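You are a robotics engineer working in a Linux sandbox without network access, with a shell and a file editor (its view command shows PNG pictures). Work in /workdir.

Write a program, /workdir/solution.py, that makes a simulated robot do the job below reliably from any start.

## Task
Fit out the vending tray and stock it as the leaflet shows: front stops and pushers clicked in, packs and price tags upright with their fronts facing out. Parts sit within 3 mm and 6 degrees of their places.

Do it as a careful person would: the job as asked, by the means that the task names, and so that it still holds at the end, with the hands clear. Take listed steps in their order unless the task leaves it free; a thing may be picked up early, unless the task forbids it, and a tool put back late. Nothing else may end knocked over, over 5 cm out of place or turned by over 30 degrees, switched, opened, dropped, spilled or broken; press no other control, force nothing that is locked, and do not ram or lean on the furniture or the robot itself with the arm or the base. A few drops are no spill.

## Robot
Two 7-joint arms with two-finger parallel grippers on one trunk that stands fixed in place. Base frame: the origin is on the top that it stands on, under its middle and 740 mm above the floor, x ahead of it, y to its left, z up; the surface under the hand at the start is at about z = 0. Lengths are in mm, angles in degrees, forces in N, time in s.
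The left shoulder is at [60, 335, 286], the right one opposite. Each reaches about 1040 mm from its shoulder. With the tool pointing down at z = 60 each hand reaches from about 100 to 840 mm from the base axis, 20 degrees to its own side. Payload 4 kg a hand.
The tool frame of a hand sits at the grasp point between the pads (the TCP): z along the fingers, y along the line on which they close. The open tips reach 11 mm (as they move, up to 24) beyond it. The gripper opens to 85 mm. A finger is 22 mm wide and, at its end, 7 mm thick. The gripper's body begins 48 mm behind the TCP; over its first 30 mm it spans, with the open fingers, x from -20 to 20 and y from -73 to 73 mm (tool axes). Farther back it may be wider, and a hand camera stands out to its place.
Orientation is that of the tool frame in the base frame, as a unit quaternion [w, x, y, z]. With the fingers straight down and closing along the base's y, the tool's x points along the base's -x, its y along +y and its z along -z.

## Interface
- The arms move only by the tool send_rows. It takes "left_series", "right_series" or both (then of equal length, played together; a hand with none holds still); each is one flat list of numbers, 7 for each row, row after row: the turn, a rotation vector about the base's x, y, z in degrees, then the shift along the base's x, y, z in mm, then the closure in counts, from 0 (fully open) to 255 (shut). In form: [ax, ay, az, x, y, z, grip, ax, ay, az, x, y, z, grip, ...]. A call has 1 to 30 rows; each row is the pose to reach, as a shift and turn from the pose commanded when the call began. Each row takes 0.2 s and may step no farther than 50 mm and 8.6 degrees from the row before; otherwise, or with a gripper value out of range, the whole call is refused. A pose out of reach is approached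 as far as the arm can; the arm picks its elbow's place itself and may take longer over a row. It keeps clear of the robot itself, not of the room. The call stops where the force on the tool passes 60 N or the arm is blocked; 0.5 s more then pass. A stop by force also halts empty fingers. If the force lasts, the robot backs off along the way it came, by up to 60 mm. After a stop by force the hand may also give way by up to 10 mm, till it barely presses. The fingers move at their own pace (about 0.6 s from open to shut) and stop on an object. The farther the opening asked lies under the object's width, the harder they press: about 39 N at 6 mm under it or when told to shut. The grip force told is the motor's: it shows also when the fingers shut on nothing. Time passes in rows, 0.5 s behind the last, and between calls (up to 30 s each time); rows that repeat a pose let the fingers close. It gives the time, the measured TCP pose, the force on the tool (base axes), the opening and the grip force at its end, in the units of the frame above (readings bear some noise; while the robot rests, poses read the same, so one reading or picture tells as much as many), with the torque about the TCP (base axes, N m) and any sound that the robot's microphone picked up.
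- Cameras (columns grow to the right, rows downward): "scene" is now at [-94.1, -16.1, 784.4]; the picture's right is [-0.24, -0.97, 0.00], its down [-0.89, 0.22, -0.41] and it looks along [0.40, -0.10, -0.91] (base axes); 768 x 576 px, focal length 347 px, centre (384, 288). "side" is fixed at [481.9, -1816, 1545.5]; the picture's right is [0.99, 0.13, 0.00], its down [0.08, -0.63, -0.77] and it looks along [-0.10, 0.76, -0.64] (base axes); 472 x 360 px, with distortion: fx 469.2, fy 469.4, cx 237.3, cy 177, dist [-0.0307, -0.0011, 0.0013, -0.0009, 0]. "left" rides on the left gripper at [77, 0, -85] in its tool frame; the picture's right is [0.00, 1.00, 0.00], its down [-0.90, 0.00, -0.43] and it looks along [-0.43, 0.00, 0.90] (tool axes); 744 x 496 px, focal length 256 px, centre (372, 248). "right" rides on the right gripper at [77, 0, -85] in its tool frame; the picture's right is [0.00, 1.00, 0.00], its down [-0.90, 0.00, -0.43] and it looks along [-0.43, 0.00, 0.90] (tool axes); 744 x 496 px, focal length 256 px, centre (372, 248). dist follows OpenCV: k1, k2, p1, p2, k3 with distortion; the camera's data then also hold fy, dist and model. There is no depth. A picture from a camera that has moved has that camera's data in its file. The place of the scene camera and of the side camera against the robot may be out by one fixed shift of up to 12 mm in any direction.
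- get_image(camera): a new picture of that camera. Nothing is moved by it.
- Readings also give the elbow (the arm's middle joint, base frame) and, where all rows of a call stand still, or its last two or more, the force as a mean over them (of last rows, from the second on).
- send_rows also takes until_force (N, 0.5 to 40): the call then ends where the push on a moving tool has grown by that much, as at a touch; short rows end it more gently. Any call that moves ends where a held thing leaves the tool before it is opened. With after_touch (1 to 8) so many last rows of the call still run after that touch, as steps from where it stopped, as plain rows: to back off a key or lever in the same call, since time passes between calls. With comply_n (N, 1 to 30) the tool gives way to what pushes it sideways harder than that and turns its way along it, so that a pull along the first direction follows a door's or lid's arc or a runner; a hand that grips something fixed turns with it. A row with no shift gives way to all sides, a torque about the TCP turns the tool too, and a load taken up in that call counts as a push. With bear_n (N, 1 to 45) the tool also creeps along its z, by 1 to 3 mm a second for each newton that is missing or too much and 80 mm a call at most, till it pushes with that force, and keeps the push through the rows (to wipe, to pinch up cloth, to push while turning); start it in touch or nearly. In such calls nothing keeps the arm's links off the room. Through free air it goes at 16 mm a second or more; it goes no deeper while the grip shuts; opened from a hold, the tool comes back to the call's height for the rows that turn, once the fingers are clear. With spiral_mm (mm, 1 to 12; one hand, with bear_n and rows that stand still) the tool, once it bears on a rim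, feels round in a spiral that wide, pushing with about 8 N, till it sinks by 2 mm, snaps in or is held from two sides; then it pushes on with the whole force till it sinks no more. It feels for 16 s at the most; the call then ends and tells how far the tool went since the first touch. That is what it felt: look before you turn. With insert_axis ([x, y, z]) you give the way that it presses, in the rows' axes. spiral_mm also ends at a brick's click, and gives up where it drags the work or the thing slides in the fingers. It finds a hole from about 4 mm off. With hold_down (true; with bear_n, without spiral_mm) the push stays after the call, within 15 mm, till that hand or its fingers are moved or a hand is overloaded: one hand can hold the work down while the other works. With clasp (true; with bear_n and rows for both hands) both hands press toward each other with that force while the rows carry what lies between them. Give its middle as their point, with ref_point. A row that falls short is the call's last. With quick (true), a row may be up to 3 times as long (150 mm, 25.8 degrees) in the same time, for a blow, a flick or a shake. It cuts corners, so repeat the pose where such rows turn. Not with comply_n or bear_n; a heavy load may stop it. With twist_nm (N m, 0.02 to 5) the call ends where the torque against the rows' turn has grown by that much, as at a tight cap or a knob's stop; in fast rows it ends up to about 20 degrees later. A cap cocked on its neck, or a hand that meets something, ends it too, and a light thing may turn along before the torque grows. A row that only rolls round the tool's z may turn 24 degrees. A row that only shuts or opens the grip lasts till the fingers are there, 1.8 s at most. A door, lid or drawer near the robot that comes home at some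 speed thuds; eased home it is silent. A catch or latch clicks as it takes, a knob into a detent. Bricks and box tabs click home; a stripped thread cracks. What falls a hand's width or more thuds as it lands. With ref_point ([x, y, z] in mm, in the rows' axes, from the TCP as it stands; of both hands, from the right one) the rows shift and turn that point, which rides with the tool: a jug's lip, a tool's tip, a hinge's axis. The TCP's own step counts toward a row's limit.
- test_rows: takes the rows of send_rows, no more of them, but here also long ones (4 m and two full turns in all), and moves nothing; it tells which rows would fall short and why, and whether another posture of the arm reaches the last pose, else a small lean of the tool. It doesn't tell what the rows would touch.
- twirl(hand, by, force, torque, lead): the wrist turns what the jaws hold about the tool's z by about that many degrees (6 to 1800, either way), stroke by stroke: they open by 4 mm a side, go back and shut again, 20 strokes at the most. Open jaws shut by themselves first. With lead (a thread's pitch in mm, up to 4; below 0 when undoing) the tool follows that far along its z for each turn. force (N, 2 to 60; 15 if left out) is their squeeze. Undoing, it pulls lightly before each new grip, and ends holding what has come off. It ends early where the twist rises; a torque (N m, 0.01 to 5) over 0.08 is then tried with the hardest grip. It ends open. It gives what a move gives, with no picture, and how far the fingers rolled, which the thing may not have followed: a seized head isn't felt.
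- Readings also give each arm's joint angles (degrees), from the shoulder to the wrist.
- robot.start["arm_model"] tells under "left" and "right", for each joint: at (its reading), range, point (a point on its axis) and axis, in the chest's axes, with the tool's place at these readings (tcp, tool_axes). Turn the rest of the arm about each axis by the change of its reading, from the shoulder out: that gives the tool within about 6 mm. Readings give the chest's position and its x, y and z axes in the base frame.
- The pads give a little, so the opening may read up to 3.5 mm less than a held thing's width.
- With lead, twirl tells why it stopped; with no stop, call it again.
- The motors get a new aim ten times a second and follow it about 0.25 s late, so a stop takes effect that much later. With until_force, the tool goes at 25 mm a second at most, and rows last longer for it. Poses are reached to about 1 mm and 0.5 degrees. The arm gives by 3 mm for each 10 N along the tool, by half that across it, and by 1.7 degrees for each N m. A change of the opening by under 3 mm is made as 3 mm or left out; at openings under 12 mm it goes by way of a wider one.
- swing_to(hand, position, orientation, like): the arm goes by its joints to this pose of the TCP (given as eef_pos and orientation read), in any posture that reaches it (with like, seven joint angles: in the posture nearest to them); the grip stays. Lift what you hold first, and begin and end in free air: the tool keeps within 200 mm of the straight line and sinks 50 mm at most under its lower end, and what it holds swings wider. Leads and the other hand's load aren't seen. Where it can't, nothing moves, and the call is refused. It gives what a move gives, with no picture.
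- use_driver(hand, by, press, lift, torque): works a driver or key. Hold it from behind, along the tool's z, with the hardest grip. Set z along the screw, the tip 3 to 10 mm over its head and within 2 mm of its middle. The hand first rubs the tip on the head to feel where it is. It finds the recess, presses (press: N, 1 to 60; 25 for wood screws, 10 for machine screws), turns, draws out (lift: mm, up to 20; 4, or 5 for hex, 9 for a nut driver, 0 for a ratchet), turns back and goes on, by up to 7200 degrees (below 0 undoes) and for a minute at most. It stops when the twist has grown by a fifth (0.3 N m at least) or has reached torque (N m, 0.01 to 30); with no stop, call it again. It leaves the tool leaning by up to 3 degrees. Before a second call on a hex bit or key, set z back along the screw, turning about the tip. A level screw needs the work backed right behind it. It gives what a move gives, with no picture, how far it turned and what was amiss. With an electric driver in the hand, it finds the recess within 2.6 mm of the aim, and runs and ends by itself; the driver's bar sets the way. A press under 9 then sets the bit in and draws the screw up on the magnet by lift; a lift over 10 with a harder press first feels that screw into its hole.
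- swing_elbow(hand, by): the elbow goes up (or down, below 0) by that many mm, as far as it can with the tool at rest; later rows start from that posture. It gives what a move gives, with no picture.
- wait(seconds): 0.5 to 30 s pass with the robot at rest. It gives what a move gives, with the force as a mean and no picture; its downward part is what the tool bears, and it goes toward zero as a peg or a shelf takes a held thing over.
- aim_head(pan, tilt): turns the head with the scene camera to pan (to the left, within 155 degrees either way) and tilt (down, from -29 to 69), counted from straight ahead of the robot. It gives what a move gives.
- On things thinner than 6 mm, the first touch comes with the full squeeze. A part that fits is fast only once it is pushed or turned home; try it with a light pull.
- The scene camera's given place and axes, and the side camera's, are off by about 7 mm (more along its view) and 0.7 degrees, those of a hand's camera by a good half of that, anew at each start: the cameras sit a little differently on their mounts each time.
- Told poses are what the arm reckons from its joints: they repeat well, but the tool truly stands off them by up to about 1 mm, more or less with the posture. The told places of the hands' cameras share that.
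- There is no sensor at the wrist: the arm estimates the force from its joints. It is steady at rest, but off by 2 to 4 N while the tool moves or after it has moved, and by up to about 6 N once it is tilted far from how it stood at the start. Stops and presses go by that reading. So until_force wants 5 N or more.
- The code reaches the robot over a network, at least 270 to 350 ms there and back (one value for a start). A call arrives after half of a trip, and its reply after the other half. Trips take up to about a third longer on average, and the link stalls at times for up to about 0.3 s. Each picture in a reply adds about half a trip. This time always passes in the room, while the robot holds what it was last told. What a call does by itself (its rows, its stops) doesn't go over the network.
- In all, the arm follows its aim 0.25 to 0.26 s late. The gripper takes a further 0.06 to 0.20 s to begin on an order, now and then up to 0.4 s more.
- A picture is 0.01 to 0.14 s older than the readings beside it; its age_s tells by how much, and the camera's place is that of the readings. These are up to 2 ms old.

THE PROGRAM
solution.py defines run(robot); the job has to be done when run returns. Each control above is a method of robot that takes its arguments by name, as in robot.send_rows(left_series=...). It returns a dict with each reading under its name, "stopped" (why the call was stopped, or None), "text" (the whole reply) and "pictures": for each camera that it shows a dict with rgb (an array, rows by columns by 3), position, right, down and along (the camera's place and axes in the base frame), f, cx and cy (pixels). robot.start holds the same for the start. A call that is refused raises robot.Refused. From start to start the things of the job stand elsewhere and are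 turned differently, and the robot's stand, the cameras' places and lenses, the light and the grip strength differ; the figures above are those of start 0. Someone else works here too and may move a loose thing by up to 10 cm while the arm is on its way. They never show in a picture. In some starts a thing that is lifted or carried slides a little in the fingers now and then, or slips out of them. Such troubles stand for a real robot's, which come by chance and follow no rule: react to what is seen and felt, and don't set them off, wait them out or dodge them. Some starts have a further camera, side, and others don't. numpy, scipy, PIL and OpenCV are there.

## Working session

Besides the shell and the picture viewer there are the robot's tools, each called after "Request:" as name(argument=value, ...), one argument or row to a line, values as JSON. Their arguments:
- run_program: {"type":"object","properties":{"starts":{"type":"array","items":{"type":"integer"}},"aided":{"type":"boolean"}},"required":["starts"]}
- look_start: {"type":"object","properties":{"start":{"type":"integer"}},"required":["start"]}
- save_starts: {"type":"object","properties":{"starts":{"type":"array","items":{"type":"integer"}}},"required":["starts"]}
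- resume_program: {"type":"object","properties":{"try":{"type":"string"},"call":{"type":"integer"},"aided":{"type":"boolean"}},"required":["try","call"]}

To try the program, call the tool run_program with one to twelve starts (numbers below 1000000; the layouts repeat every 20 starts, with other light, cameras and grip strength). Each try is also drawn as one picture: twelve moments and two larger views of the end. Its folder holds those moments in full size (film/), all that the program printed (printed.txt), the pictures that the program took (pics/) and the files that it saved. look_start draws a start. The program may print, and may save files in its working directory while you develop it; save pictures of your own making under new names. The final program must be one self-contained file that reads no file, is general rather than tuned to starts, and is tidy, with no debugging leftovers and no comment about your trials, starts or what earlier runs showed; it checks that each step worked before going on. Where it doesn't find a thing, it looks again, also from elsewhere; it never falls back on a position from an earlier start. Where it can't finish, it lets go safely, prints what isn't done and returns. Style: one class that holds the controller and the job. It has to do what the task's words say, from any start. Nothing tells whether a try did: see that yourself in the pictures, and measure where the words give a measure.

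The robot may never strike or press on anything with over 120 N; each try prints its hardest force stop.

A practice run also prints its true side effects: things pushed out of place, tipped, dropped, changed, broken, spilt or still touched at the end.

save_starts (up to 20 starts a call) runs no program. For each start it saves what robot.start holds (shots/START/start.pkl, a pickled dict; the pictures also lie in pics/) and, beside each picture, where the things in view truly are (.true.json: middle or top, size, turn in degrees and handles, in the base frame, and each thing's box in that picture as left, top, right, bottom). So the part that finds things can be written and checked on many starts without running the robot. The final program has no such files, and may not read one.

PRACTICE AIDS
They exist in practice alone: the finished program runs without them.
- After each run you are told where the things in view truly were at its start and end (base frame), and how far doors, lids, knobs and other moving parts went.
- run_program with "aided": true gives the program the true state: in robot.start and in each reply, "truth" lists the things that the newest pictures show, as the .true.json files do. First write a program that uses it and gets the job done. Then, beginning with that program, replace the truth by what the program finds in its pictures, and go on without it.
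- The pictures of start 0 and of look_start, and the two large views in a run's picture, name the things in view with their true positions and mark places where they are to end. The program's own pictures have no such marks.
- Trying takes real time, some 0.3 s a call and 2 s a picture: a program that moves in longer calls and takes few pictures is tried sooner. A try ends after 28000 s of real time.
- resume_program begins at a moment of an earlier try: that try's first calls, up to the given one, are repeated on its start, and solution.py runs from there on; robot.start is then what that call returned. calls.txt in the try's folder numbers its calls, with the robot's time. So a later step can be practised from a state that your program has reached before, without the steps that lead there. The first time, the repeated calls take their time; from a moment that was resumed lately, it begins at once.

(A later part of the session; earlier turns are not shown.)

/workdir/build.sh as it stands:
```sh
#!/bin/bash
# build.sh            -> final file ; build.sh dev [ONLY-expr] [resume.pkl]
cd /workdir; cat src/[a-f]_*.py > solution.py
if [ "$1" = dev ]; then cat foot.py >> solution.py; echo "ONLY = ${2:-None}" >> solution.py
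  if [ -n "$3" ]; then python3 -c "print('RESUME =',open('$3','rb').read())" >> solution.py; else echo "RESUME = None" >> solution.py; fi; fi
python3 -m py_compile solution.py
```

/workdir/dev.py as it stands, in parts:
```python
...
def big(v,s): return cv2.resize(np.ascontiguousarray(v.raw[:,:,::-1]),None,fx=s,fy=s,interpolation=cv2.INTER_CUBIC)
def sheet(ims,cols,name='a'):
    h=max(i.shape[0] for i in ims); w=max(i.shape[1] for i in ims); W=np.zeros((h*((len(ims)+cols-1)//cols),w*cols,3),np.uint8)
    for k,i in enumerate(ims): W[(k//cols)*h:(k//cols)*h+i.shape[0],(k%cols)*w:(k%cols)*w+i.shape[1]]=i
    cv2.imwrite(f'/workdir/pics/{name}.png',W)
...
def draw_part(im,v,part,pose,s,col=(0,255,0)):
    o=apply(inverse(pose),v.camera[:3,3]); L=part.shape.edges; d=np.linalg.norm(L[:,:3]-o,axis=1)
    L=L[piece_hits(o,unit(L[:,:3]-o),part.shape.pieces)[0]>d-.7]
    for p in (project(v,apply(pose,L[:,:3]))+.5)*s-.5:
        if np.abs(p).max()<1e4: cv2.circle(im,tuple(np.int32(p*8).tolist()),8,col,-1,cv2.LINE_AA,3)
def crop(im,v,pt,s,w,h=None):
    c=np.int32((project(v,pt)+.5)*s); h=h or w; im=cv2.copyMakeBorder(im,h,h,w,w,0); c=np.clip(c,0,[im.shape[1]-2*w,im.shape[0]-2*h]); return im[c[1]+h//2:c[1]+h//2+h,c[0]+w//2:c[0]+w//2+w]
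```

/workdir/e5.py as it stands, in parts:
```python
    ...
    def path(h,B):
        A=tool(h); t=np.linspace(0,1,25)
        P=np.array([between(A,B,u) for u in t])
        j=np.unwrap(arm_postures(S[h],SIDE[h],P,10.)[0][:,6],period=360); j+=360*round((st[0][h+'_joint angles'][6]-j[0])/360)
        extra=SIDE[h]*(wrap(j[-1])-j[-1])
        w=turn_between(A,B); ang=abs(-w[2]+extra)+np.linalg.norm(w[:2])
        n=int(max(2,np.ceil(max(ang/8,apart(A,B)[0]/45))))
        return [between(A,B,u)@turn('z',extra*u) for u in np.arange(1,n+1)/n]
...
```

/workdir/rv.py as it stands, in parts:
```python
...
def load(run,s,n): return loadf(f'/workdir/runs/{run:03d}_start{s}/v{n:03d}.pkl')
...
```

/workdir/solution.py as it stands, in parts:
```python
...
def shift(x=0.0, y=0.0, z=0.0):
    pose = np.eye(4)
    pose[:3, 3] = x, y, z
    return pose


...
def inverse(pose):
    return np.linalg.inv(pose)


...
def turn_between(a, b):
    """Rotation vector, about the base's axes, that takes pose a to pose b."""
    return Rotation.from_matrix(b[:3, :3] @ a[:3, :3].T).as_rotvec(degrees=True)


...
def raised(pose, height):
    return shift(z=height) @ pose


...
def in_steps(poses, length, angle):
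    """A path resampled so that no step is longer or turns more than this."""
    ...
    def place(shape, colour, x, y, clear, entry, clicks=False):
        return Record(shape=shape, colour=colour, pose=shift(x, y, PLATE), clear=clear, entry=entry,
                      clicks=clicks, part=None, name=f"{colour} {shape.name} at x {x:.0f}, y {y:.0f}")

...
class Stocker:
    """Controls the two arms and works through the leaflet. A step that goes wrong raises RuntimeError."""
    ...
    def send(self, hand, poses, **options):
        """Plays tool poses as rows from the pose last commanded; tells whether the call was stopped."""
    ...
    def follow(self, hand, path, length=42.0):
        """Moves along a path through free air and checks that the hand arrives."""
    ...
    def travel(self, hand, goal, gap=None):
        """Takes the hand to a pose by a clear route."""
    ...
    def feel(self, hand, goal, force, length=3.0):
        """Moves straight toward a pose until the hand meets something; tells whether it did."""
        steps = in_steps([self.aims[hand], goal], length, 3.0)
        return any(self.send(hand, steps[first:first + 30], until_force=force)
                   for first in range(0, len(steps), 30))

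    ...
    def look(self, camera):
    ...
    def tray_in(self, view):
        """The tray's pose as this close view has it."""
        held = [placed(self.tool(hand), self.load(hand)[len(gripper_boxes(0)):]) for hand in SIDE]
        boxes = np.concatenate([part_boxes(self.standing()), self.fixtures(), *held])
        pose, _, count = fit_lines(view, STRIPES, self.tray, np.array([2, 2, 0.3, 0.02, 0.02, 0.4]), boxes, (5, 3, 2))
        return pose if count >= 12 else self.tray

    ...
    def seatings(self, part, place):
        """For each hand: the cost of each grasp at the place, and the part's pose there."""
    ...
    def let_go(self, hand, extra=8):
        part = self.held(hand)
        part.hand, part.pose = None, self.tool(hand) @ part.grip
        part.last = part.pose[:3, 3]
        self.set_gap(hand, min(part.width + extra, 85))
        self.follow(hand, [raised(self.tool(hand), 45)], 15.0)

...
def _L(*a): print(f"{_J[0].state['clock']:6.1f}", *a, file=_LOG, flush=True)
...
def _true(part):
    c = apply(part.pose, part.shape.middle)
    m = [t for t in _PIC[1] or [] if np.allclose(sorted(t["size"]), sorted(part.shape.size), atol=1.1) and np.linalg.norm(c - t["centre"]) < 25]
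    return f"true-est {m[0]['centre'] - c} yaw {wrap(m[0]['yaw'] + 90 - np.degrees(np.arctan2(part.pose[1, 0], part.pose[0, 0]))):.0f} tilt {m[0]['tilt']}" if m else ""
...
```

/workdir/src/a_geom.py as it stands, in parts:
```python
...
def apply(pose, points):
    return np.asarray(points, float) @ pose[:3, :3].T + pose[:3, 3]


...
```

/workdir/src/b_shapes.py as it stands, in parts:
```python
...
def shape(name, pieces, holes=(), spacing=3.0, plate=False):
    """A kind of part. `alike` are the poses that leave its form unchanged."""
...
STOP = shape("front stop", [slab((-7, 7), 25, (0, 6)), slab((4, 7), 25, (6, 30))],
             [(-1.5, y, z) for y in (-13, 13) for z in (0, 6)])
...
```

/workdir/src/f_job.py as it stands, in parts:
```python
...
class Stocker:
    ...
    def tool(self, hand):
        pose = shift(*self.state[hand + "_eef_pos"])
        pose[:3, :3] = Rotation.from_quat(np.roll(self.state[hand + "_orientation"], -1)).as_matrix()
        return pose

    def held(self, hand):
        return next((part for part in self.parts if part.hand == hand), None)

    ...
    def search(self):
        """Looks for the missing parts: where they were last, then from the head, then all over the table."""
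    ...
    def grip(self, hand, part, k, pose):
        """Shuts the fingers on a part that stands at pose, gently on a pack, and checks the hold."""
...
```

```bash
cd /workdir && grep -v "^ *[0-9.]* *note" runs/009_start5/log.txt | cut -c1-175 | awk '$1>700 && $1<830' | sed 's/  */ /g' | grep -B32 -A22 "67 N" | head -70
```

```text
 760.6 look 99 right call 466
 760.6 gauge front stop True [-1.3 0.2 1.7][-0. 0. 0.] BEFORE vs 115
 766.0 r 15 [ 380.6 -297.2 190.5] e [ 0.7 1.2 -0.9][ 0.1 -0. 0.2] F [-0.8 0.7 -1.1] g 49.9 42.5
 766.0 look 100 right call 468
 766.0 gauge front stop True [-1. -0.3 -0.2][-0. 0. 0.1] BEFORE vs 72
 773.5 l 30 [ 375.3 -126.4 196.5] e [ 0.3 -0.1 -0.6][-0. 0.1 0.5] F [2.3 1.4 3.6] g 18.7 0.1
 775.5 l 6 [ 380.7 -204.9 205.4] e [ 0.5 -0.6 -0.1][ 0.2 -0. 0.2] F [1.8 3.2 3.1] g 18.7 0.0
 776.9 l 3 [ 379.8 -237.9 194.8] e [-0.5 -0.2 -0.1][ 0.2 -0.2 0.2] F [3.4 3. 3.3] g 18.7 0.1
 779.5 l 9 9 [ 380.5 -262.2 186.9] e [ 0.2 -0.7 -0.5][ 0.2 -0.2 0.2] F [2.2 2.7 2. ] g 18.7 0.0
 781.3 l 2 [ 380.7 -262.5 187.6] e [ 0.4 -1. 0.2][-0. -0. 0.2] F [1.8 2.3 3.1] g 2.9 44.0
 782.9 r 2 [ 380.3 -297.6 190.8] e [ 0.2 0.5 -0.4][ 0.1 -0.2 0.1] F [-0.3 0.2 -0.4] g 61.9 0.0
 784.5 r 4 [ 380.6 -334.7 249.4] e [ 0.4 0.5 -0.4][-0.1 0.1 -0.1] F [-0.4 -0.1 -1. ] g 61.9 0.1
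 786.5 r 5 [ 349.8 -490.2 300.4] e [-0.2 -0.1 0.4][ 0.2 -0.2 0.1] F [-0.9 -0.4 0. ] g 61.9 0.1
 786.5 - seat
 793.4 l 30 [ 297.8 -125.7 109.6] e [ 0.4 -0.8 0.5][-0. 0. 0.1] F [0.8 0.2 1.1] g 2.9 44.8
 795.4 l 6 [268.7 -50.2 100.5] e [ 0.3 -0.3 0.3][0.3 0.1 0.2] F [ 1.4 -2.9 0.7] g 2.9 44.2
 795.4 look 101 left call 479
 795.4 gauge front stop True [-3.5 0.7 -1.3][-0.1 -0. 0.1] BEFORE vs 0
 795.4 tray [ 0.3 -0. -0.1][ 0. 0. -0.1] 
 797.1 l 1 [269.5 -53.2 100. ] e [ 0.1 0. -0.5][0.2 0.1 0.2] F [ 1. -1.1 0. ] g 2.9 44.6
 799.5 l 8 8 [268.6 -53.1 68.5] e [-0.8 0.1 -0.3][0.2 0.1 0.2] F [ 1.8 -0.5 1.1] g 2.9 44.4
 802.9 l 16 7 STOP ): the force on the tool changed by as much as [269.4 -53.1 54.6] e [0. 0.1 8.8][0.2 0.1 0.2] F [1.4 1.1 1.5] g 2.9 44.2
 802.9 - press
 804.3 l 3 [269.7 -53.3 54.6] e [ 0.3 -0.2 5.4][ 0.1 0.1 -0.1] F [ 0.3 4. 11.7] g 2.9 43.9
 805.7 l 3 [269.8 -53.3 54.5] e [ 0.4 -0.2 9.7][-0. 0.2 -0.2] F [-0.4 6.1 21.4] g 3.1 44.6
 806.9 l 2 [269.9 -53.3 54.4] e [ 0.5 -0.2 12.8][-0.1 0.2 -0.2] F [-0.1 9.2 30.1] g 3.1 45.0
 808.1 l 2 [270. -53.3 54.3] e [ 0.6 -0.2 15.1][-0.2 0.2 -0.2] F [-0.4 9.9 34.8] g 3.1 44.8
 809.3 l 2 [270.2 -53.3 54.2] e [ 0.8 -0.2 18. ][-0.2 0.2 -0.2] F [-1.2 11.5 40.2] g 3.1 44.8
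 810.5 l 2 [270.3 -53.3 54.1] e [ 0.9 -0.2 21.2][-0.2 0.2 -0.2] F [-1.9 13.1 45.5] g 3.1 44.6
 811.8 l 2 [270.3 -54.1 50.9] e [ 0.9 -1. 20.7][-0.3 0.5 -0.2] F [-2. 11.3 44.2] g 3.1 44.9
 813.2 l 3 [270. -55.1 47.3] e [ 0.6 -2. 21.3][-0.5 0.5 -0.2] F [-1.3 9.8 46.1] g 3.1 44.4
 814.1 l 3 STOP : the force on the tool passed its limit at 67 [269.1 -54.5 42.8] e [-0.9 0.6 -4.5][ 0.3 -0. -0.1] F [-0.9 0.8 3.5] g 2.9 44.6 heard: snap stops so f
 814.1 !! press the left hand was stopped: stopped in row 1 (left hand): the force on the tool passed its limit at 67 N (the readings are from after the stop); the commanded p
 814.1 - recover
 815.5 r 2 [ 350. -489.7 300.2] e [0.1 0.4 0.1][ 0.1 -0.1 0.1] F [ 0. -0.3 0.5] g 66.0 0.0 stops so far: 1, the hardest at 67 N
 817.1 l 4 [269.1 -55.4 90.2] e [ 0. -0.9 -2.6][-0.1 0.9 0.1] F [ 1.2 1. -3.6] g 3.1 45.1 stops so far: 1, the hardest at 67 N
 817.1 - put_down
 821.4 l 13 [ 167.5 -115.4 63.7] e [ 4.4 -1.6 4.8][ 1. 0.2 -0.5] F [ 6.6 -2.4 4.6] g 3.1 44.8 stops so far: 1, the hardest at 67 N
 823.0 l 21 6 STOP : the force on the tool changed by as much as w [ 168. -115.6 63.8] e [ 4.9 -1.8 39.9][ 1. 0.5 -1.1] F [2.3 0. 2.6] g 3.1 44.5 stops so far: 1, the
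 824.4 l 2 [ 167.8 -116.6 64.6] e [-0.2 -1. 0.8][-0.1 -0.7 0.6] F [ 1.7 -1.8 4.6] g 11.2 0.7 stops so far: 1, the hardest at 67 N
 826.0 l 4 [ 166.7 -116.7 109.2] e [-1.1 -0.1 -0.4][-0. -0.3 0.5] F [ 0.4 -1. -0.6] g 10.9 0.1 stops so far: 1, the hardest at 67 N
 826.0 plan right 7.8 handed [119.4 104.4 23.2] lean 10 open 64 cpu 0.4
 826.0 plan left 1.0 [ 164.9 -116.2 66. ] lean 1 open 17 cpu 0.5
 828.8 l 1 [ 164.6 -115.8 121.5] e [-0.3 0.4 0.5][-0.2 -0.2 0.2] F [ 1.8 -0.4 -1. ] g 16.9 0.1 stops so far: 1, the hardest at 67 N
 828.8 look 102 left call 499
 828.8 plan left 8.1 handed [ 52.1 -132.7 63. ] lean 15 open 17 cpu 0.2
```

```bash
cd /workdir
cat > gs.py <<'E'
from rv import *
import re
def gauges(run,starts=None,first=True):
    out=[]
    for f in sorted(glob.glob(f'/workdir/runs/{run:03d}_start*/log.txt')):
        s=int(f.split('start')[1].split('/')[0]); n=None; fresh=False
        if starts and s not in starts: continue
        for l in open(f):
            m=re.search(r' look (\d+)',l)
            if m: n=int(m.group(1))
            if '- seat' in l or '- hand_over' in l: fresh=True; kind=l.split()[-1]
            if ' gauge ' in l and (fresh or not first): out.append((run,s,n,l.split('gauge ')[1].split(' True')[0].split(' False')[0],kind,float(l.split()[0]))); fresh=False
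    return out
E
cat > /tmp/a.py <<'E'
import sys; sys.path.insert(0,'/workdir')
from gs import *
G=gauges(9); pick=[(5,337.2),(1,250.6),(2,590.4),(5,795.4),(13,358.2),(4,437.0),(2,841.7),(13,497.3),(13,845.9),(13,896.5),(2,1146.0),(2,501.8)]
ims=[]
for s,t in pick:
    g=[g for g in G if g[1]==s and abs(g[5]-t)<.2][0]; J,v,tr=load(*g[:3]); p=J.held(v.hand); P=J.tool(v.hand)@p.grip
    im=big(v,3); draw_part(im,v,p,P,3,(0,0,255)); im=crop(im,v,apply(P,p.shape.middle),3,370,370).copy(); cv2.putText(im,f'{s}/{g[2]}',(5,20),0,.6,(0,255,255),2); ims.append(im)
sheet(ims,4)
E
python3 /tmp/a.py
```

```text
(no output)
```

View /workdir/pics/a.png

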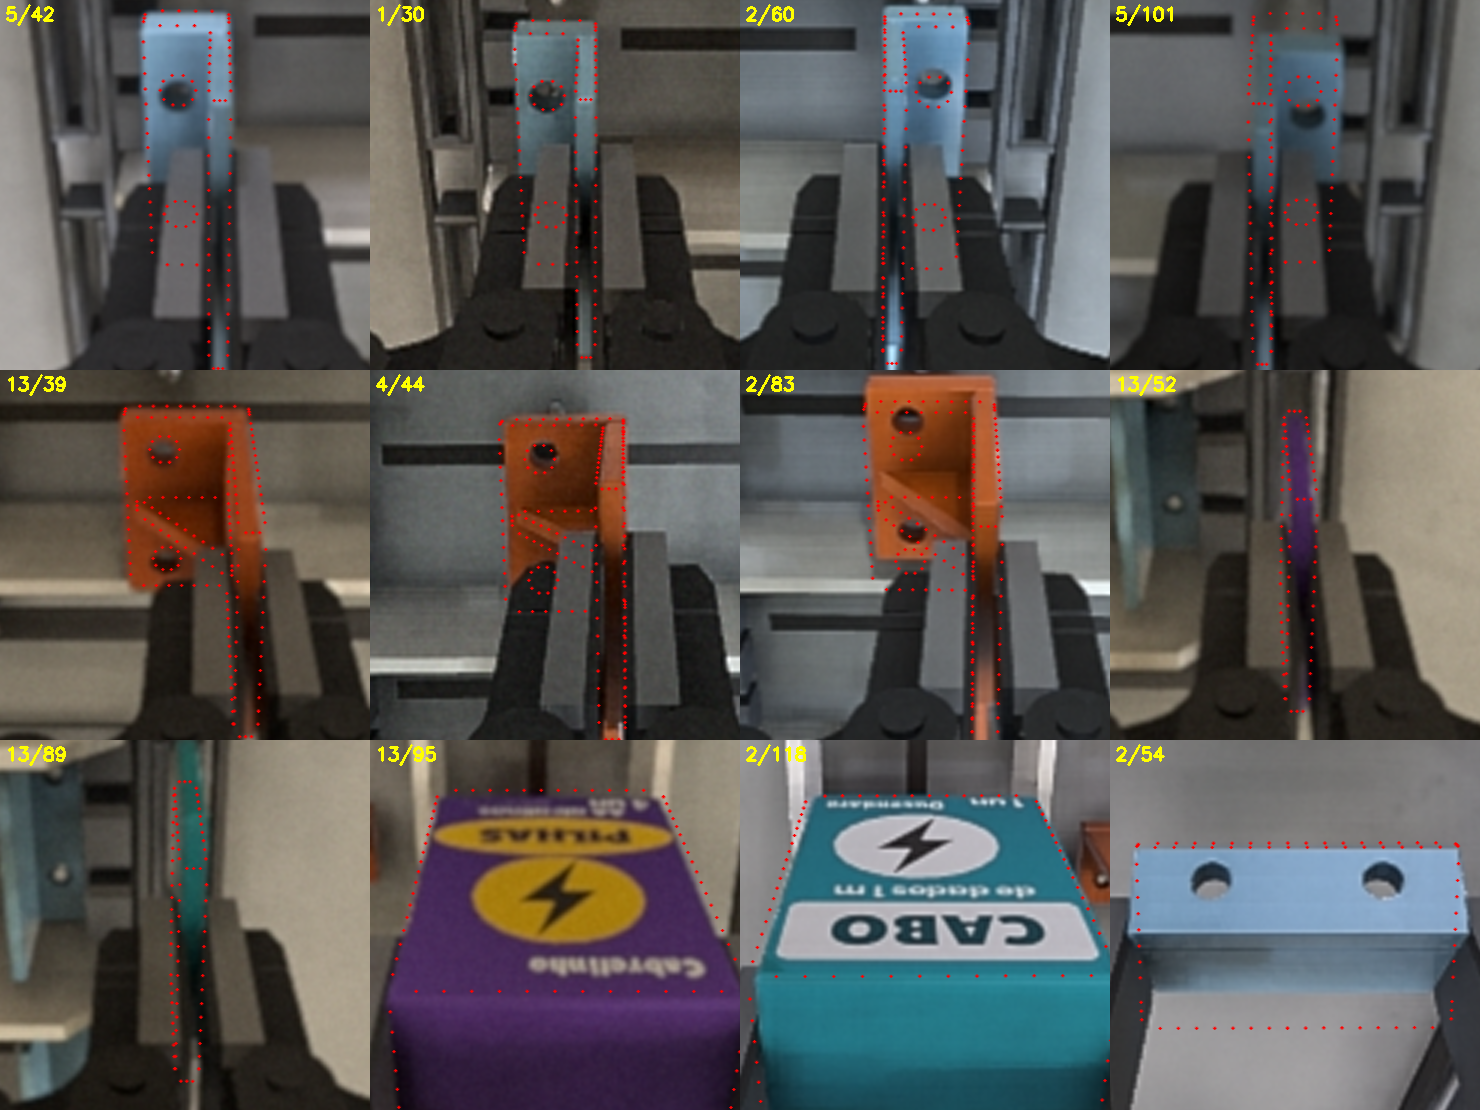

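```bash
cd /workdir && cat > lg.sh <<'E'
#!/bin/bash
# lg.sh run start from to [grep]
awk -v a=$3 -v b=$4 '$1>=a && $1<=b' runs/$(printf %03d $1)_start$2/log.txt | sed 's/  */ /g; s/STOP.* \(\[[^]]*\] e \)/STOP \1/; s/\] e \(\[[^]]*\]\)\[[^]]*\]/] e\1/; s/true-est/T-E/' | grep -E "${5:-.}" | cut -c1-150
E
chmod +x lg.sh; ./lg.sh 9 13 490 535 | grep -v "note [^pr].*\|note purple small\|note red large"; echo; ./lg.sh 9 13 845 885 | grep -v "note [^t]\|note teal small"; grep survey runs/009_start13/log.txt | cut -c1-300
```

```text
 491.6 l 2 [ 462.6 -125.3 47. ] e[-0.6 -0.2 -0.1] F [ 0.6 0.2 -0.1] g 3.5 45.8
 493.8 l 3 [ 462.3 -125.3 91.3] e[-0.3 0. -0.7] F [-0.4 -1.3 0.3] g 3.5 46.3
 493.8 - seat
 497.3 l 9 [236.2 20.2 84.7] e[ 1.2 -0. -0.3] F [-0.6 -0.2 -0.2] g 3.5 46.5
 497.3 look 52 left call 237
 497.3 note purple price tag [236.1 21.2 57.5] t0 m0.60(0.83,0.38) sh0.48 L0 T-E [-0.1 -1.2 0.5] yaw 0 tilt 0
 497.3 gauge price tag True [-0.9 0.2 0.2][-0. 0. 0.] BEFORE T-E [-0.3 -0.3 0.3] yaw 0 tilt 0 vs 0
 497.3 tray [ 0.6 -0.2 0.1][ 0. -0. -0.] 
 500.1 l 1 [235.9 19.2 84.5] e[ 0.1 -0. -0.2] F [-1.2 -0.3 -0.6] g 3.5 46.4
 501.6 l 3 8 [236.1 19.5 73.2] e[ 0.3 0.3 -0.2] F [-0.1 0.8 0.8] g 3.5 46.4
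 505.9 l 16 7 STOP [235.8 19.4 54.5] e[0. 0.2 4.1] F [-0.1 -0.3 1. ] g 3.5 46.3
 507.3 l 2 [236.2 19.3 54.6] e[ 0.4 -0.1 0.1] F [-0.7 0. 1.3] g 12.1 0.1
 508.9 l 4 [236.7 19.1 100.4] e[ 0.5 -0.2 0.8] F [-0.3 -0.9 -0.1] g 12.1 0.1
 508.9 look 53 left call 243
 508.9 tray [ 0.8 -0.2 -0. ][-0. -0. -0.] 
 508.9 OK purple price tag at x -100, y 70 [ 0.1 -0.7 -0. ][-0. -0. 0.5] T-E [-0.1 0.4 0. ] yaw -0 tilt 0
 508.9 == fill red price tag at x -100, y 0 call 243
 508.9 plan left 0.5 [462.7 25.1 47.1] lean 0 open 18 cpu 0.5
 512.5 l 6 [463.3 25.3 102. ] e[ 0.6 0.2 -0.1] F [0.1 0. 0.6] g 18.0 0.0
 512.5 look 54 left call 245
 512.5 note red price tag [463.4 24.6 20. ] t0 m0.85(0.98,0.72) sh0.96 L1 T-E [-0.4 0.4 -0. ] yaw -0 tilt 0
 512.5 plan left -0.2 [463.4 24.6 47.1] lean 0 open 18 cpu 0.5
 514.8 l 1 [462.8 24.4 93.6] e[-0.6 -0.2 -0.5] F [-0.6 -0.6 0.2] g 18.0 0.0
 518.1 l 12 9 [462.8 24.2 46.5] e[-0.6 -0.4 -0.6] F [-0.5 -0.3 1. ] g 18.0 0.0
 519.5 l 2 [463. 24.1 46.9] e[-0.4 -0.5 -0.2] F [-0.3 -0.3 1.1] g 3.5 46.0
 520.9 l 3 [462.8 24.1 92.1] e[-0.2 0. 0.2] F [ 0.4 -0.4 0.1] g 3.5 46.4
 520.9 - seat
 523.8 l 9 [234.6 -49.9 84.5] e[-0.3 0.2 -0.4] F [-0.6 -0.4 1. ] g 3.5 46.6
 523.8 look 55 left call 251
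 523.8 note red price tag [234.6 -48.3 57. ] t0 m0.66(0.88,0.45) sh0.48 L0 T-E [ 0.4 -0.7 1. ] yaw 0 tilt 0
 523.8 gauge price tag True [-1.2 -0.2 0.6][-0. -0. -0.] BEFORE T-E [0.6 0.5 0.4] yaw 0 tilt 0 vs 0
 523.8 tray [ 0.7 -0.3 0.1][-0. -0. -0.] 
 525.5 l 1 [235.1 -52. 84.9] e[-0.3 -0.3 0.4] F [-1.8 0.4 -0.4] g 3.5 45.8
 526.9 l 3 8 [235.6 -51.1 73.4] e[ 0.2 0.6 -0.1] F [-1.7 -0.2 0.4] g 3.5 46.1
 529.6 l 16 7 STOP [236. -51.8 65.6] e[ 0.6 -0.1 15.1] F [-0.5 0.4 1. ] g 3.5 46.2
 530.8 l 2 [235.9 -52. 86. ] e[-0.1 -0.2 0.5] F [-1.5 -0.8 0.9] g 3.5 45.9
 530.8 look 56 left call 256
 530.8 note red price tag [236. -49.9 59. ] t15 m0.62(0.87,0.47) sh0.52 L0 T-E [ 0. -1.1 -0. ] yaw 0 tilt 0
 530.8 gauge price tag True [-0.4 0.1 -0.5][-0. 14.7 0. ] BEFORE T-E [-0. -0.7 0.4] yaw 0 tilt 0 vs 0
 530.8 tray [-0. -0.2 0. ][0. 0. 0.] 
 533.0 l 2 [234.5 -58.3 85.9] e[-0.3 0.5 -0.1] F [-0.8 -0.9 -0.2] g 3.5 46.0
 534.6 l 4 8 [234.5 -58.8 71. ] e[-0.3 -0. -0.6] F [-1.4 -0.2 0.2] g 3.5 46.2

 845.9 l 13 [ 234.6 -119.1 85.5] e[-0.2 0.1 0.2] F [-1.1 0.7 0.1] g 3.5 45.6
 845.9 look 89 left call 444
 845.9 note teal price tag [ 234.3 -127.9 57.7] t0 m0.55(0.81,0.32) sh0.66 L1 T-E [-0.3 -1.1 0.3] yaw 0 tilt 0
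 845.9 gauge price tag True [8.2 0.2 0.5][-0. -0. 0.] BEFORE T-E [-0.5 -9.4 -0.2] yaw 0 tilt 0 vs 0
 845.9 tray [ 0. 0.1 -0. ][-0. 0. -0.1] 
 848.0 l 1 [ 235.1 -111. 85.6] e[ 0.2 -0.4 0.1] F [-0.1 -0.7 0.4] g 3.5 46.1
 849.5 l 3 8 [ 235.2 -110.5 74.1] e[0.3 0.1 0.3] F [-1.7 -0.7 0.3] g 3.5 46.5
 852.1 l 16 7 STOP [ 234.8 -110.8 65.4] e[-0.1 -0.2 14.6] F [-0.1 -0.4 0.9] g 3.5 46.1
 853.4 l 2 [ 234.9 -110.6 86.4] e[0.1 0.2 0.6] F [-1. 0. -0.6] g 3.5 46.6
 853.4 look 90 left call 449
 853.4 note teal price tag [ 234.2 -120.1 58.5] t0 m0.54(0.73,0.35) sh0.67 L0 T-E [0.8 0.1 0.5] yaw 0 tilt 0
 853.4 gauge price tag True [0.7 0.4 0.1][-0. -0. 0.1] BEFORE T-E [ 0.4 -0.6 0.4] yaw 0 tilt 0 vs 0
 853.4 tray [-0. -0. -0.][-0. 0. -0.1] 
 855.5 l 1 [ 235.8 -110.7 86.3] e[ 0.5 -0.6 -0.1] F [-0.8 0.5 -0.9] g 3.5 46.3
 857.2 l 4 8 [ 235.1 -109.9 74.2] e[-0.2 0.2 0.3] F [-0.8 -0.4 0. ] g 3.5 46.2
 859.8 l 16 7 STOP [ 234.4 -110.7 65.6] e[-0.9 -0.6 14.7] F [-1.1 -0.6 0.5] g 3.5 46.0
 861.1 l 2 [ 235.7 -109.7 86.5] e[1.3 1. 0.6] F [-0.6 -0.4 1.1] g 3.5 46.2
 861.1 look 91 left call 454
 861.1 note teal price tag [ 235.3 -119. 58.4] t0 m0.52(0.67,0.37) sh0.66 L0 T-E [ 0.7 -0. 0.6] yaw 0 tilt 0
 861.1 gauge price tag True [-0.2 -0. 0.1][ 0. -0. -0.] BEFORE T-E [0.7 0.2 0.4] yaw 0 tilt 0 vs 0
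 861.1 tray [ 0. 0. -0.][-0. 0. -0.1] 
 863.2 l 1 [ 236.9 -110.1 86.6] e[0.5 0.1 0.1] F [-0.3 -0.4 0.6] g 3.5 46.5
 864.8 l 4 8 [ 237.1 -109.9 73.6] e[ 0.7 0.3 -0.4] F [-1.3 0.3 1.2] g 3.5 46.4
 867.4 l 16 7 STOP [ 237. -109.8 67.5] e[ 0.6 0.4 16.5] F [-0.3 -0.5 0.5] g 3.5 46.2
 868.7 l 2 [ 236.3 -110.1 86.6] e[-0.7 -0.3 0.6] F [-1.7 -0.6 0.4] g 3.5 45.7
 868.7 look 92 left call 459
 868.7 note teal price tag [ 235.6 -115.2 48.5] t1 m0.53(0.81,0.39) sh0.60 L0 T-E [ 0.4 -4.8 10.5] yaw 0 tilt 0
 868.7 gauge price tag True [-4.2 0.1 10. ][-0. 1.3 0. ] BEFORE T-E [ 0.3 -0.6 0.5] yaw 0 tilt 0 vs 0
 868.7 tray [-0. -0.1 -0. ][ 0. 0. -0.] 
 870.8 l 1 [ 234.3 -115.4 85.8] e[ 0.1 -0. -0.8] F [0.1 1. 0.2] g 3.5 46.6
 871.8 l 1 8 [ 234.2 -114.8 83.8] e[ 0. 0.6 -0.4] F [ 0.5 -0.7 0. ] g 3.5 46.5
 875.7 l 16 7 STOP [ 234.9 -115.4 67.8] e[ 0.7 -0. 6.6] F [0.2 0. 0.6] g 3.5 46.7
 877.3 l 2 [ 233.8 -115.6 67.6] e[-1.1 -0.2 -0.2] F [-0.6 0.1 0.6] g 12.1 0.0
 878.8 l 3 [ 233.5 -115. 113.2] e[-0.3 0.6 0.6] F [ 0.4 -0.3 0.4] g 12.1 0.0
 878.8 look 93 left call 465
 878.8 tray [-0. -0.1 -0. ][ 0. -0. 0.] 
 878.8 OK teal price tag at x -100, y -70 [0.9 1.1 0. ][-0. -0. -0.7] T-E [-0.8 -3.4 6. ] yaw 1 tilt 19
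 878.8 == fill purple small pack at x -22, y 70 call 465
 878.8 plan right 1.1 [ 256.1 -370.8 72.7] lean 15 open 64 cpu 0.5
 878.8 plan left 0.3 [ 214.9 -262.6 72.1] lean 0 open 64 cpu 0.6
 884.7 l 14 [ 214.6 -262.4 127. ] e[-0.3 0.2 -0.1] F [ 0. -0.1 1. ] g 64.5 0.0
 884.7 look 94 left call 467
 884.7 plan left -0.3 [ 216. -260.3 72.1] lean 0 open 64 cpu 0.6
  57.8 survey [335.3 -49.8] -0.07 -0.03 [333.6 -50.2] [560.1  41.5] {'left': (array([-7.2, -1.4, -3.5]), array([-0. ,  0. , -0.1])), 'right': (array([-3. ,  2.2, -4. ]), array([-0.1,  0.1,  0. ])), 'scene': (array([  0.4,   6.4, -12.2]), array([-0.7,  0.3, -0.9]))} missing []
```

```bash
cd /workdir && (./lg.sh 9 13 520 845 "STOP|BEFORE|- |OK|!!"; echo; ./lg.sh 9 2 890 1030 "STOP|BEFORE|- |OK|!!") | sed 's/F \[.*//; s/gauge price tag True//' | cut -c1-120
```

```text
 520.9 - seat
 523.8  [-1.2 -0.2 0.6][-0. -0. -0.] BEFORE T-E [0.6 0.5 0.4] yaw 0 tilt 0 vs 0
 529.6 l 16 7 STOP [236. -51.8 65.6] e[ 0.6 -0.1 15.1] 
 530.8  [-0.4 0.1 -0.5][-0. 14.7 0. ] BEFORE T-E [-0. -0.7 0.4] yaw 0 tilt 0 vs 0
 538.0 l 16 7 STOP [235. -59.9 58.9] e[ 0.2 -1.1 10.3] 
 539.2  [ 0.3 -0. -0.3][-0. -0. -0.] BEFORE T-E [ 0.1 -1.2 -0.7] yaw 0 tilt 15 vs 0
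 545.9 l 16 7 STOP [235.4 -57.8 60.1] e[-0.6 0.6 11.6] 
 547.1  [-0.2 0.2 0.2][-0. -0. 0.] BEFORE T-E [-0.4 -0.5 -0.3] yaw -0 tilt 15 vs 0
 554.1 l 16 7 STOP [234.4 -60.1 58.9] e[ 0.7 -1.6 10.1] 
 555.3  [-0.1 -0. -0.1][-0. -0. -0.] BEFORE T-E [ 0.5 -1.4 -0.8] yaw 0 tilt 15 vs 0
 561.8 l 16 7 STOP [234.6 -57.2 60.2] e[-0.3 -0.5 11.5] 
 563.0  [-0.5 -0.1 0.2][ 0. -0. -0.] BEFORE T-E [-0.4 -0.7 -0.2] yaw -0 tilt 15 vs 0
 569.9 l 16 7 STOP [234.8 -60. 59. ] e[ 0. 0.2 10.3] 
 571.1  [ 0.3 -0. 0.4][-0. 0. -0.] BEFORE T-E [-0.4 -1.6 -0.5] yaw 0 tilt 15 vs 0
 576.4 l 16 7 STOP [237.3 -59.1 71. ] e[ 0.1 -0.6 21.9] 
 577.5  [-0.3 -0. -0.4][-0. 0. -0.] BEFORE T-E [-0.1 -1.6 0.1] yaw -0 tilt 15 vs 0
 582.9 l 16 7 STOP [232.3 -58.7 70.8] e[-0. -0. 22.1] 
 583.9 !! seat the price tag does not go into its place
 583.9 - recover
 587.0 - put_down
 593.8 l 18 6 STOP [169.4 -40.3 47.1] e[ 0.1 -0.1 20.5] 
 607.2 - seat
 610.5  [-1.1 0.3 0.8][-0. 0. 0.] BEFORE T-E [-0. 0.1 0.9] yaw 0 tilt 0 vs 0
 616.9 l 16 7 STOP [235. -50.9 65.7] e[ 0.1 0. 13.8] 
 618.2  [-0.3 -0.1 1. ][-0. 0. -0.] BEFORE T-E [-0.1 -0.8 1.1] yaw 0 tilt 0 vs 0
 624.8 l 16 7 STOP [234.7 -51.2 66.1] e[-0.2 -0.1 13.3] 
 626.0  [-0.2 0.1 0. ][-0. -0. 0.] BEFORE T-E [ 0. -1.5 2.8] yaw 0 tilt 0 vs 0
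 632.5 l 16 7 STOP [236.9 -51.4 67.1] e[ 0.6 -0. 14.2] 
 633.7  [-0.1 0.2 -0. ][-0. 0. 0.] BEFORE T-E [-0.6 -1.6 2.6] yaw 0 tilt 0 vs 0
 640.0 l 16 7 STOP [233.6 -51.2 66. ] e[-0.3 0.4 13.2] 
 641.3  [ 0. -0.1 0.4][-0. -0. -0.] BEFORE T-E [-0.2 -2.1 2.5] yaw 0 tilt 0 vs 0
 649.5 l 16 7 STOP [234.8 -49.8 55. ] e[-0.3 0.2 1.6] 
 652.5 OK red price tag at x -100, y 0 [ 0.3 -0.2 -0. ][-0. -0. -0.8] T-E [-0.2 -0.2 0. ] yaw 1 tilt 0
 666.1 - seat
 668.8  [-0.8 0.2 -0.1][-0. -0. 0.] BEFORE T-E [ 0.3 0.2 -0.3] yaw 0 tilt 0 vs 0
 675.2 l 16 7 STOP [ 234.9 -120.9 65.6] e[ 0. -0.2 15.8] 
 676.4  [-8.8 0. -0.4][-0. -0. -0.] BEFORE T-E [ 0.2 -0.3 -0.3] yaw 0 tilt 0 vs 0
 682.5 l 16 7 STOP [ 235. -128.9 67.1] e[ 0.1 0.4 17.6] 
 683.7  [ 3.4 -0. 6.2][-0. 14. -0.] BEFORE T-E [ 0. -8.7 -1.1] yaw 0 tilt 0 vs 0
 689.9 l 16 7 STOP [ 236. -133.4 70.7] e[ 0. 0. 17.6] 
 691.1  [-2.7 -0. 10.3][-0. 9.3 -0. ] BEFORE T-E [ 0.3 -7.1 4.4] yaw 0 tilt 14 vs 0
 698.0 l 16 7 STOP [ 234.1 -145.7 70.1] e[ 0.4 -0.7 11.2] 
 699.3  [ 0.5 0.2 -0.1][-0. 0. 0.] BEFORE T-E [ 0.8 -13.9 11.3] yaw -0 tilt 23 vs 0
 706.1 l 16 7 STOP [ 235. -142.9 71.2] e[-0.1 0.1 12.3] 
 707.5  [ 0.2 0.1 -0.1][-0. 0. 0.] BEFORE T-E [ -0.1 -13.5 11. ] yaw 0 tilt 23 vs 0
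 714.6 l 16 7 STOP [ 235.3 -146.5 70. ] e[ 0.2 -0.7 11.1] 
 715.8  [ 0.3 -0. 0.2][-0. -0. -0.] BEFORE T-E [ 0.6 -13.4 10.7] yaw -0 tilt 23 vs 0
 722.4 l 16 7 STOP [ 237.9 -144.2 70.9] e[ 0.4 -0.1 11.6] 
 723.7  [-0.6 -0. 0. ][-0. -0. -0.] BEFORE T-E [ 0. -13.2 11.9] yaw 0 tilt 23 vs 0
 730.8 l 16 7 STOP [ 232.2 -145. 70.4] e[-0.5 -0.4 11.3] 
 732.1 !! seat the price tag does not go into its place
 732.1 - recover
 734.9 - put_down
 741.0 l 18 6 STOP [160.1 -64.5 47.7] e[-0.2 0.4 10.6] 
 754.2 - seat
 756.1  [-1.4 0.2 -0.2][-0. -0. 0.] BEFORE T-E [0.2 0.8 1.1] yaw -0 tilt 0 vs 0
 762.5 l 16 7 STOP [ 234.8 -120.7 65.3] e[-0.1 0.1 15. ] 
 763.7  [ 0.4 0.3 -0. ][-0. -0. 0.] BEFORE T-E [ 0.3 -1. 0.6] yaw -0 tilt 0 vs 0
 770.1 l 16 7 STOP [ 235. -121. 65.7] e[-0.2 -0.4 15.5] 
 771.3  [-0. 0.1 0.1][-0. 0. 0.] BEFORE T-E [-0.1 -1.1 -0.2] yaw 0 tilt 0 vs 0
 777.5 l 16 7 STOP [ 236.5 -120.3 66.9] e[ 0. 0.1 16.6] 
 778.7  [-5. -0.1 9.3][ 0. 8.2 -0. ] BEFORE T-E [-0.2 -0.9 0.2] yaw -0 tilt 0 vs 0
 785.3 l 16 7 STOP [ 234. -131.1 69.1] e[ 0. -0.2 10.7] 
 786.6  [0.3 0.1 0.1][-0. 0. 0.] BEFORE T-E [ 0.6 -7.4 8.6] yaw 0 tilt 8 vs 0
 793.7 l 16 7 STOP [ 235.7 -129.1 69.4] e[ 0.3 -0.1 10.8] 
 794.9  [-0.1 0.1 0.1][-0. 11.6 0. ] BEFORE T-E [ 0.8 -6.4 8.4] yaw -0 tilt 8 vs 0
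 801.6 l 16 7 STOP [ 235.4 -139.9 71.1] e[-0. -0.8 15.4] 
 803.0  [-0.4 0.1 -0.3][-0. 0. 0.] BEFORE T-E [-0.1 -8.5 7.5] yaw 0 tilt 20 vs 0
 809.1 l 16 7 STOP [ 237.9 -137.4 71. ] e[-0.1 0.5 15.7] 
 810.4  [-0.4 -0.1 0.6][ 0. 0. -0.] BEFORE T-E [ 0.1 -9. 6.7] yaw -0 tilt 20 vs 0
 816.5 l 16 7 STOP [ 232.7 -138.8 71.3] e[-0.3 -0.3 15.6] 
 817.8 !! seat the price tag does not go into its place
 817.8 - recover
 820.8 - put_down
 828.2 l 18 6 STOP [ 179. -119.3 47.2] e[ 0.1 0.1 13.5] 
 842.3 - seat

 892.8 - seat
 895.5  [-1.3 0.4 1. ][-0. -0. 0.] BEFORE T-E [-0.1 -0.1 0.1] yaw -0 tilt 0 vs 0
 901.6 l 16 7 STOP [235.1 -31.9 65.9] e[ 0. 0.1 14. ] 
 902.8  [-0.2 0. 0.1][-0. -0. -0.] BEFORE T-E [ 0.5 -1.2 1.6] yaw 0 tilt 0 vs 0
 908.5 l 16 7 STOP [235.7 -32.3 66.5] e[ 0.3 -0.2 14.4] 
 909.7  [ 0.1 -0. 0.2][ 0. -0. -0.] BEFORE T-E [ 0.6 -1. 1.5] yaw 0 tilt 0 vs 0
 915.5 l 16 7 STOP [236.6 -31.5 67.6] e[-0.1 0.4 15.3] 
 916.6  [0.1 0.2 0.2][-0. 0. 0.] BEFORE T-E [ 0.6 -1.3 1.2] yaw -0 tilt 0 vs 0
 922.5 l 16 7 STOP [234.2 -31.9 66.2] e[ 0.3 0.2 13.8] 
 923.7  [ 0.2 -0.1 -0.1][ 0. -0. -0.] BEFORE T-E [ 0.6 -1. 1.9] yaw 0 tilt 0 vs 0
 931.2 l 16 7 STOP [235. -30.6 55.5] e[-0.4 -0.2 3.1] 
 933.9 OK purple price tag at x -100, y 70 [0.5 0.1 0. ][-0. -0. 0.2] T-E [-0. -0.2 -0. ] yaw -0 tilt 0
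 946.9 - seat
 949.6  [-1.2 -0.3 0.7][-0. -0. -0.] BEFORE T-E [0.2 0.6 0.4] yaw 0 tilt 0 vs 0
 955.2 l 16 7 STOP [ 234.5 -101.5 65.8] e[ 0.3 0. 15. ] 
 956.3  [0.2 0.3 0.4][-0. 0. 0.] BEFORE T-E [-0.4 -1.1 1.1] yaw -0 tilt 0 vs 0
 962.3 l 16 7 STOP [ 234.8 -101.4 65.3] e[ 0.3 -0. 14.3] 
 963.4  [ 0. 0.2 -0.1][-0. -0. 0.] BEFORE T-E [-0.3 -1.3 0.8] yaw -0 tilt 0 vs 0
 969.3 l 16 7 STOP [ 235.2 -101.5 65.8] e[-0.7 -0.2 14.7] 
 970.5  [-0.2 0.1 0.5][-0. -0. 0.] BEFORE T-E [-0.1 -1. 1.4] yaw -1 tilt 0 vs 0
 977.7 l 16 7 STOP [ 234.3 -101.2 54.8] e[0.7 0.1 3.4] 
 980.5 OK red price tag at x -100, y 0 [-0.4 -0.8 -0.1][ 0. -0. -0.1] T-E [-0.1 -0.4 0.1] yaw 0 tilt 0
 992.1 - seat
 994.8  [-0.9 0.3 0.9][-0. -0. 0.] BEFORE T-E [ 0.1 -0.1 0.2] yaw 0 tilt 0 vs 0
1000.7 l 16 7 STOP [ 234.5 -170.7 66.1] e[-0.2 -0.1 15. ] 
1002.0  [0. 0.2 1.3][-0. -0. 0.] BEFORE T-E [ 0.7 -1.6 0.9] yaw 0 tilt 0 vs 0
1008.2 l 16 7 STOP [ 234.7 -170.6 65.8] e[-0.2 0.1 13.4] 
1009.5  [-0.3 -0.5 0.8][ 0. 0. -0.1] BEFORE T-E [ 0.8 -1.3 1.4] yaw 0 tilt 0 vs 0
1015.5 l 16 7 STOP [ 235. -170.5 66.2] e[-0.5 0.2 13. ] 
1016.8  [-0.3 0.2 0. ][-0. -0. 0.] BEFORE T-E [ 0.2 -1.4 3. ] yaw 0 tilt 0 vs 0
1022.8 l 16 7 STOP [ 233.6 -171.1 65.6] e[ 0.2 0.1 12.3] 
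1024.1  [-0.5 0. -0.2][-0. 0. 0.] BEFORE T-E [ 0.4 -1.2 3.4] yaw 0 tilt 0 vs 0
```

```bash
cd /workdir
./build.sh dev && cat >> solution.py <<'E'

def xseat(self, part, place, seatings):
    hand = part.hand; target = seatings[hand][1][part.grasp]; g0 = part.grip.copy()
    self.travel(hand, raised(self.tray @ target @ inverse(part.grip), place.clear))
    view = self.look(hand); tray = self.tray_in(view)
    for mode, dx, dy in [("s",0,0),("s",0,1.6),("s",1.6,0),("s",0,-2.8),("s",-2.8,0),("c",0,1.4),("c",1.4,0),("f",0,-1.4),("f",-1.4,0),("s",2.5,2.5),("f",0,0)]:
        goal = tray @ shift(dx, dy) @ target @ inverse(part.grip); g00 = tray @ target @ inverse(part.grip)
        self.follow(hand, [raised(goal, place.entry + 2)], 10.0); t0 = self.state["clock"]
        if mode == "s":
            self.feel(hand, raised(goal, -3), 7, 2.0); z1 = (self.tool(hand) - g00)[:3, 3]
            if z1[2] > 2.5:
                self.send(hand, [self.aims[hand]] * 2, bear_n=10, spiral_mm=4)
                _L("TEXT", [l for l in self.state["text"].split("\n") if "piral" in l or "ouch" in l or "felt" in l][:3])
                self.aims[hand] = raised(self.tool(hand), -4)
        elif mode == "c":
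            z1 = np.zeros(3)
            try: self.send(hand, in_steps([self.aims[hand], raised(goal, -3)], 1.0, 3)[:30], comply_n=4, until_force=14)
            except Exception as e: _L("ERR", e)
            self.aims[hand] = self.tool(hand)
        else:
            z1 = np.zeros(3); self.feel(hand, raised(goal, -5), 15, 1.5)
        r = (self.tool(hand) - g00)[:3, 3]; ang = turn_between(g00, self.tool(hand)); dt = self.state["clock"] - t0; F = np.array(self.state[hand + "_wrist_force"])
        try: self.follow(hand, [raised(self.tool(hand), place.entry + 4 - r[2])], 10.0)
        except RuntimeError: pass
        self.look(hand); part.pose = self.tool(hand) @ part.grip
        _L("RES", part.shape.name, mode, dx, dy, "touch", z1, "end", r, ang, "F", F, f"{dt:.0f}s", _true(part))
    self.follow(hand, [raised(g00, place.entry + 2)], 10.0); self.feel(hand, raised(g00, -5), 12, 1.5); self.let_go(hand)
    part.place, place.part = place, part
Stocker.seat = xseat
ONLY = [0, 4, 7, 10]
E
```

```text
(no output)
```

Request:
run_program(
  starts=[13,1],
  aided=true,
)

```text
start 13: the program ran to its end; ended at 639 s after 275 calls; force stops 0; side effects: none; picture: runs/010_start13/film.png
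truly, at the start (base frame, mm): lane divider middle [405.0, 285.0, 20.0], turned -87.0 degrees; lane divider middle [412.0, 261.0, 24.0], turned -90.0 degrees; lane divider middle [398.0, 193.0, 24.0], turned -90.0 degrees; lane divider middle [403.0, 130.0, 20.0], turned -91.0 degrees; price tag middle [463.0, -125.0, 20.0], turned -90.0 degrees; small battery pack middle [215.0, -260.0, 37.0], turned -110.0 degrees; small battery pack middle [248.0, -370.0, 37.0], turned -101.0 degrees; price tag middle [463.0, 25.0, 20.0], turned -90.0 degrees; wall charger pack middle [437.0, -358.0, 53.0], turned -106.0 degrees; price tag middle [463.0, -50.0, 20.0], turned -90.0 degrees; data cable pack middle [438.0, -259.0, 37.0], turned -88.0 degrees; data cable pack middle [312.0, -279.0, 37.0], turned -1.0 degrees; front stop middle [186.0, 102.0, 15.0], turned -93.0 degrees; lane pusher middle [336.0, 337.0, 25.0], turned -86.0 degrees; front stop middle [271.0, 218.0, 15.0], turned -79.0 degrees; lane pusher middle [384.0, 374.0, 25.0], turned -72.0 degrees
truly, at the end (base frame, mm): lane divider middle [405.0, 285.0, 20.0], turned -87.0 degrees; lane divider middle [412.0, 261.0, 24.0], turned -90.0 degrees; lane divider middle [327.0, -150.0, 32.0], turned -90.0 degrees; lane divider middle [403.0, 130.0, 20.0], turned -91.0 degrees; price tag middle [235.0, 20.0, 28.0], turned -90.0 degrees; small battery pack middle [215.0, -260.0, 37.0], turned -110.0 degrees; small battery pack middle [248.0, -370.0, 37.0], turned -101.0 degrees; price tag middle [463.0, 25.0, 20.0], turned -90.0 degrees; wall charger pack middle [437.0, -358.0, 53.0], turned -106.0 degrees; price tag middle [463.0, -50.0, 20.0], turned -90.0 degrees; data cable pack middle [438.0, -259.0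, 37.0], turned -88.0 degrees; data cable pack middle [312.0, -279.0, 37.0], turned -1.0 degrees; front stop middle [285.0, 26.0, 19.0], turned -75.0 degrees; lane pusher middle [336.0, 337.0, 25.0], turned -86.0 degrees; front stop middle [271.0, 218.0, 15.0], turned -79.0 degrees; lane pusher middle [341.0, 20.0, 38.0], turned -90.0 degrees
The tray is fitted out and stocked.
cpu 51 clock 638.8

start 1: the program ran to its end; ended at 654 s after 275 calls; force stops 0; side effects: none; picture: runs/010_start1/film.png
truly, at the start (base frame, mm): lane divider middle [395.0, 319.0, 24.0], turned -80.0 degrees; lane divider middle [398.0, 277.0, 24.0], turned -90.0 degrees; lane divider middle [397.0, 243.0, 24.0], turned -90.0 degrees; lane divider middle [408.0, 181.0, 20.0], turned -97.0 degrees; price tag middle [463.0, -75.0, 20.0], turned -90.0 degrees; small battery pack middle [286.0, -227.0, 37.0], turned 103.0 degrees; small battery pack middle [181.0, -234.0, 37.0], turned -127.0 degrees; price tag middle [463.0, 75.0, 20.0], turned -90.0 degrees; wall charger pack middle [503.0, -381.0, 53.0], turned 72.0 degrees; price tag middle [463.0, 0.0, 20.0], turned -90.0 degrees; data cable pack middle [375.0, -210.0, 37.0], turned -121.0 degrees; data cable pack middle [438.0, -198.0, 37.0], turned -66.0 degrees; front stop middle [155.0, 184.0, 15.0], turned -62.0 degrees; lane pusher middle [372.0, 377.0, 25.0], turned -64.0 degrees; front stop middle [282.0, 230.0, 15.0], turned -101.0 degrees; lane pusher middle [526.0, 346.0, 25.0], turned -118.0 degrees
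truly, at the end (base frame, mm): lane divider middle [326.0, -99.0, 32.0], turned -90.0 degrees; lane divider middle [398.0, 277.0, 24.0], turned -90.0 degrees; lane divider middle [397.0, 243.0, 24.0], turned -90.0 degrees; lane divider middle [408.0, 181.0, 20.0], turned -97.0 degrees; price tag middle [235.0, 71.0, 28.0], turned -90.0 degrees; small battery pack middle [286.0, -227.0, 37.0], turned 103.0 degrees; small battery pack middle [181.0, -234.0, 37.0], turned -127.0 degrees; price tag middle [463.0, 75.0, 20.0], turned -90.0 degrees; wall charger pack middle [503.0, -381.0, 53.0], turned 72.0 degrees; price tag middle [463.0, 0.0, 20.0], turned -90.0 degrees; data cable pack middle [375.0, -210.0, 37.0], turned -121.0 degrees; data cable pack middle [438.0, -198.0, 37.0], turned -66.0 degrees; front stop middle [263.0, 71.0, 27.0], turned -90.0 degrees; lane pusher middle [341.0, 71.0, 38.0], turned -91.0 degrees; front stop middle [282.0, 230.0, 15.0], turned -101.0 degrees; lane pusher middle [526.0, 346.0, 25.0], turned -118.0 degrees
The tray is fitted out and stocked.
cpu 51 clock 653.6
```

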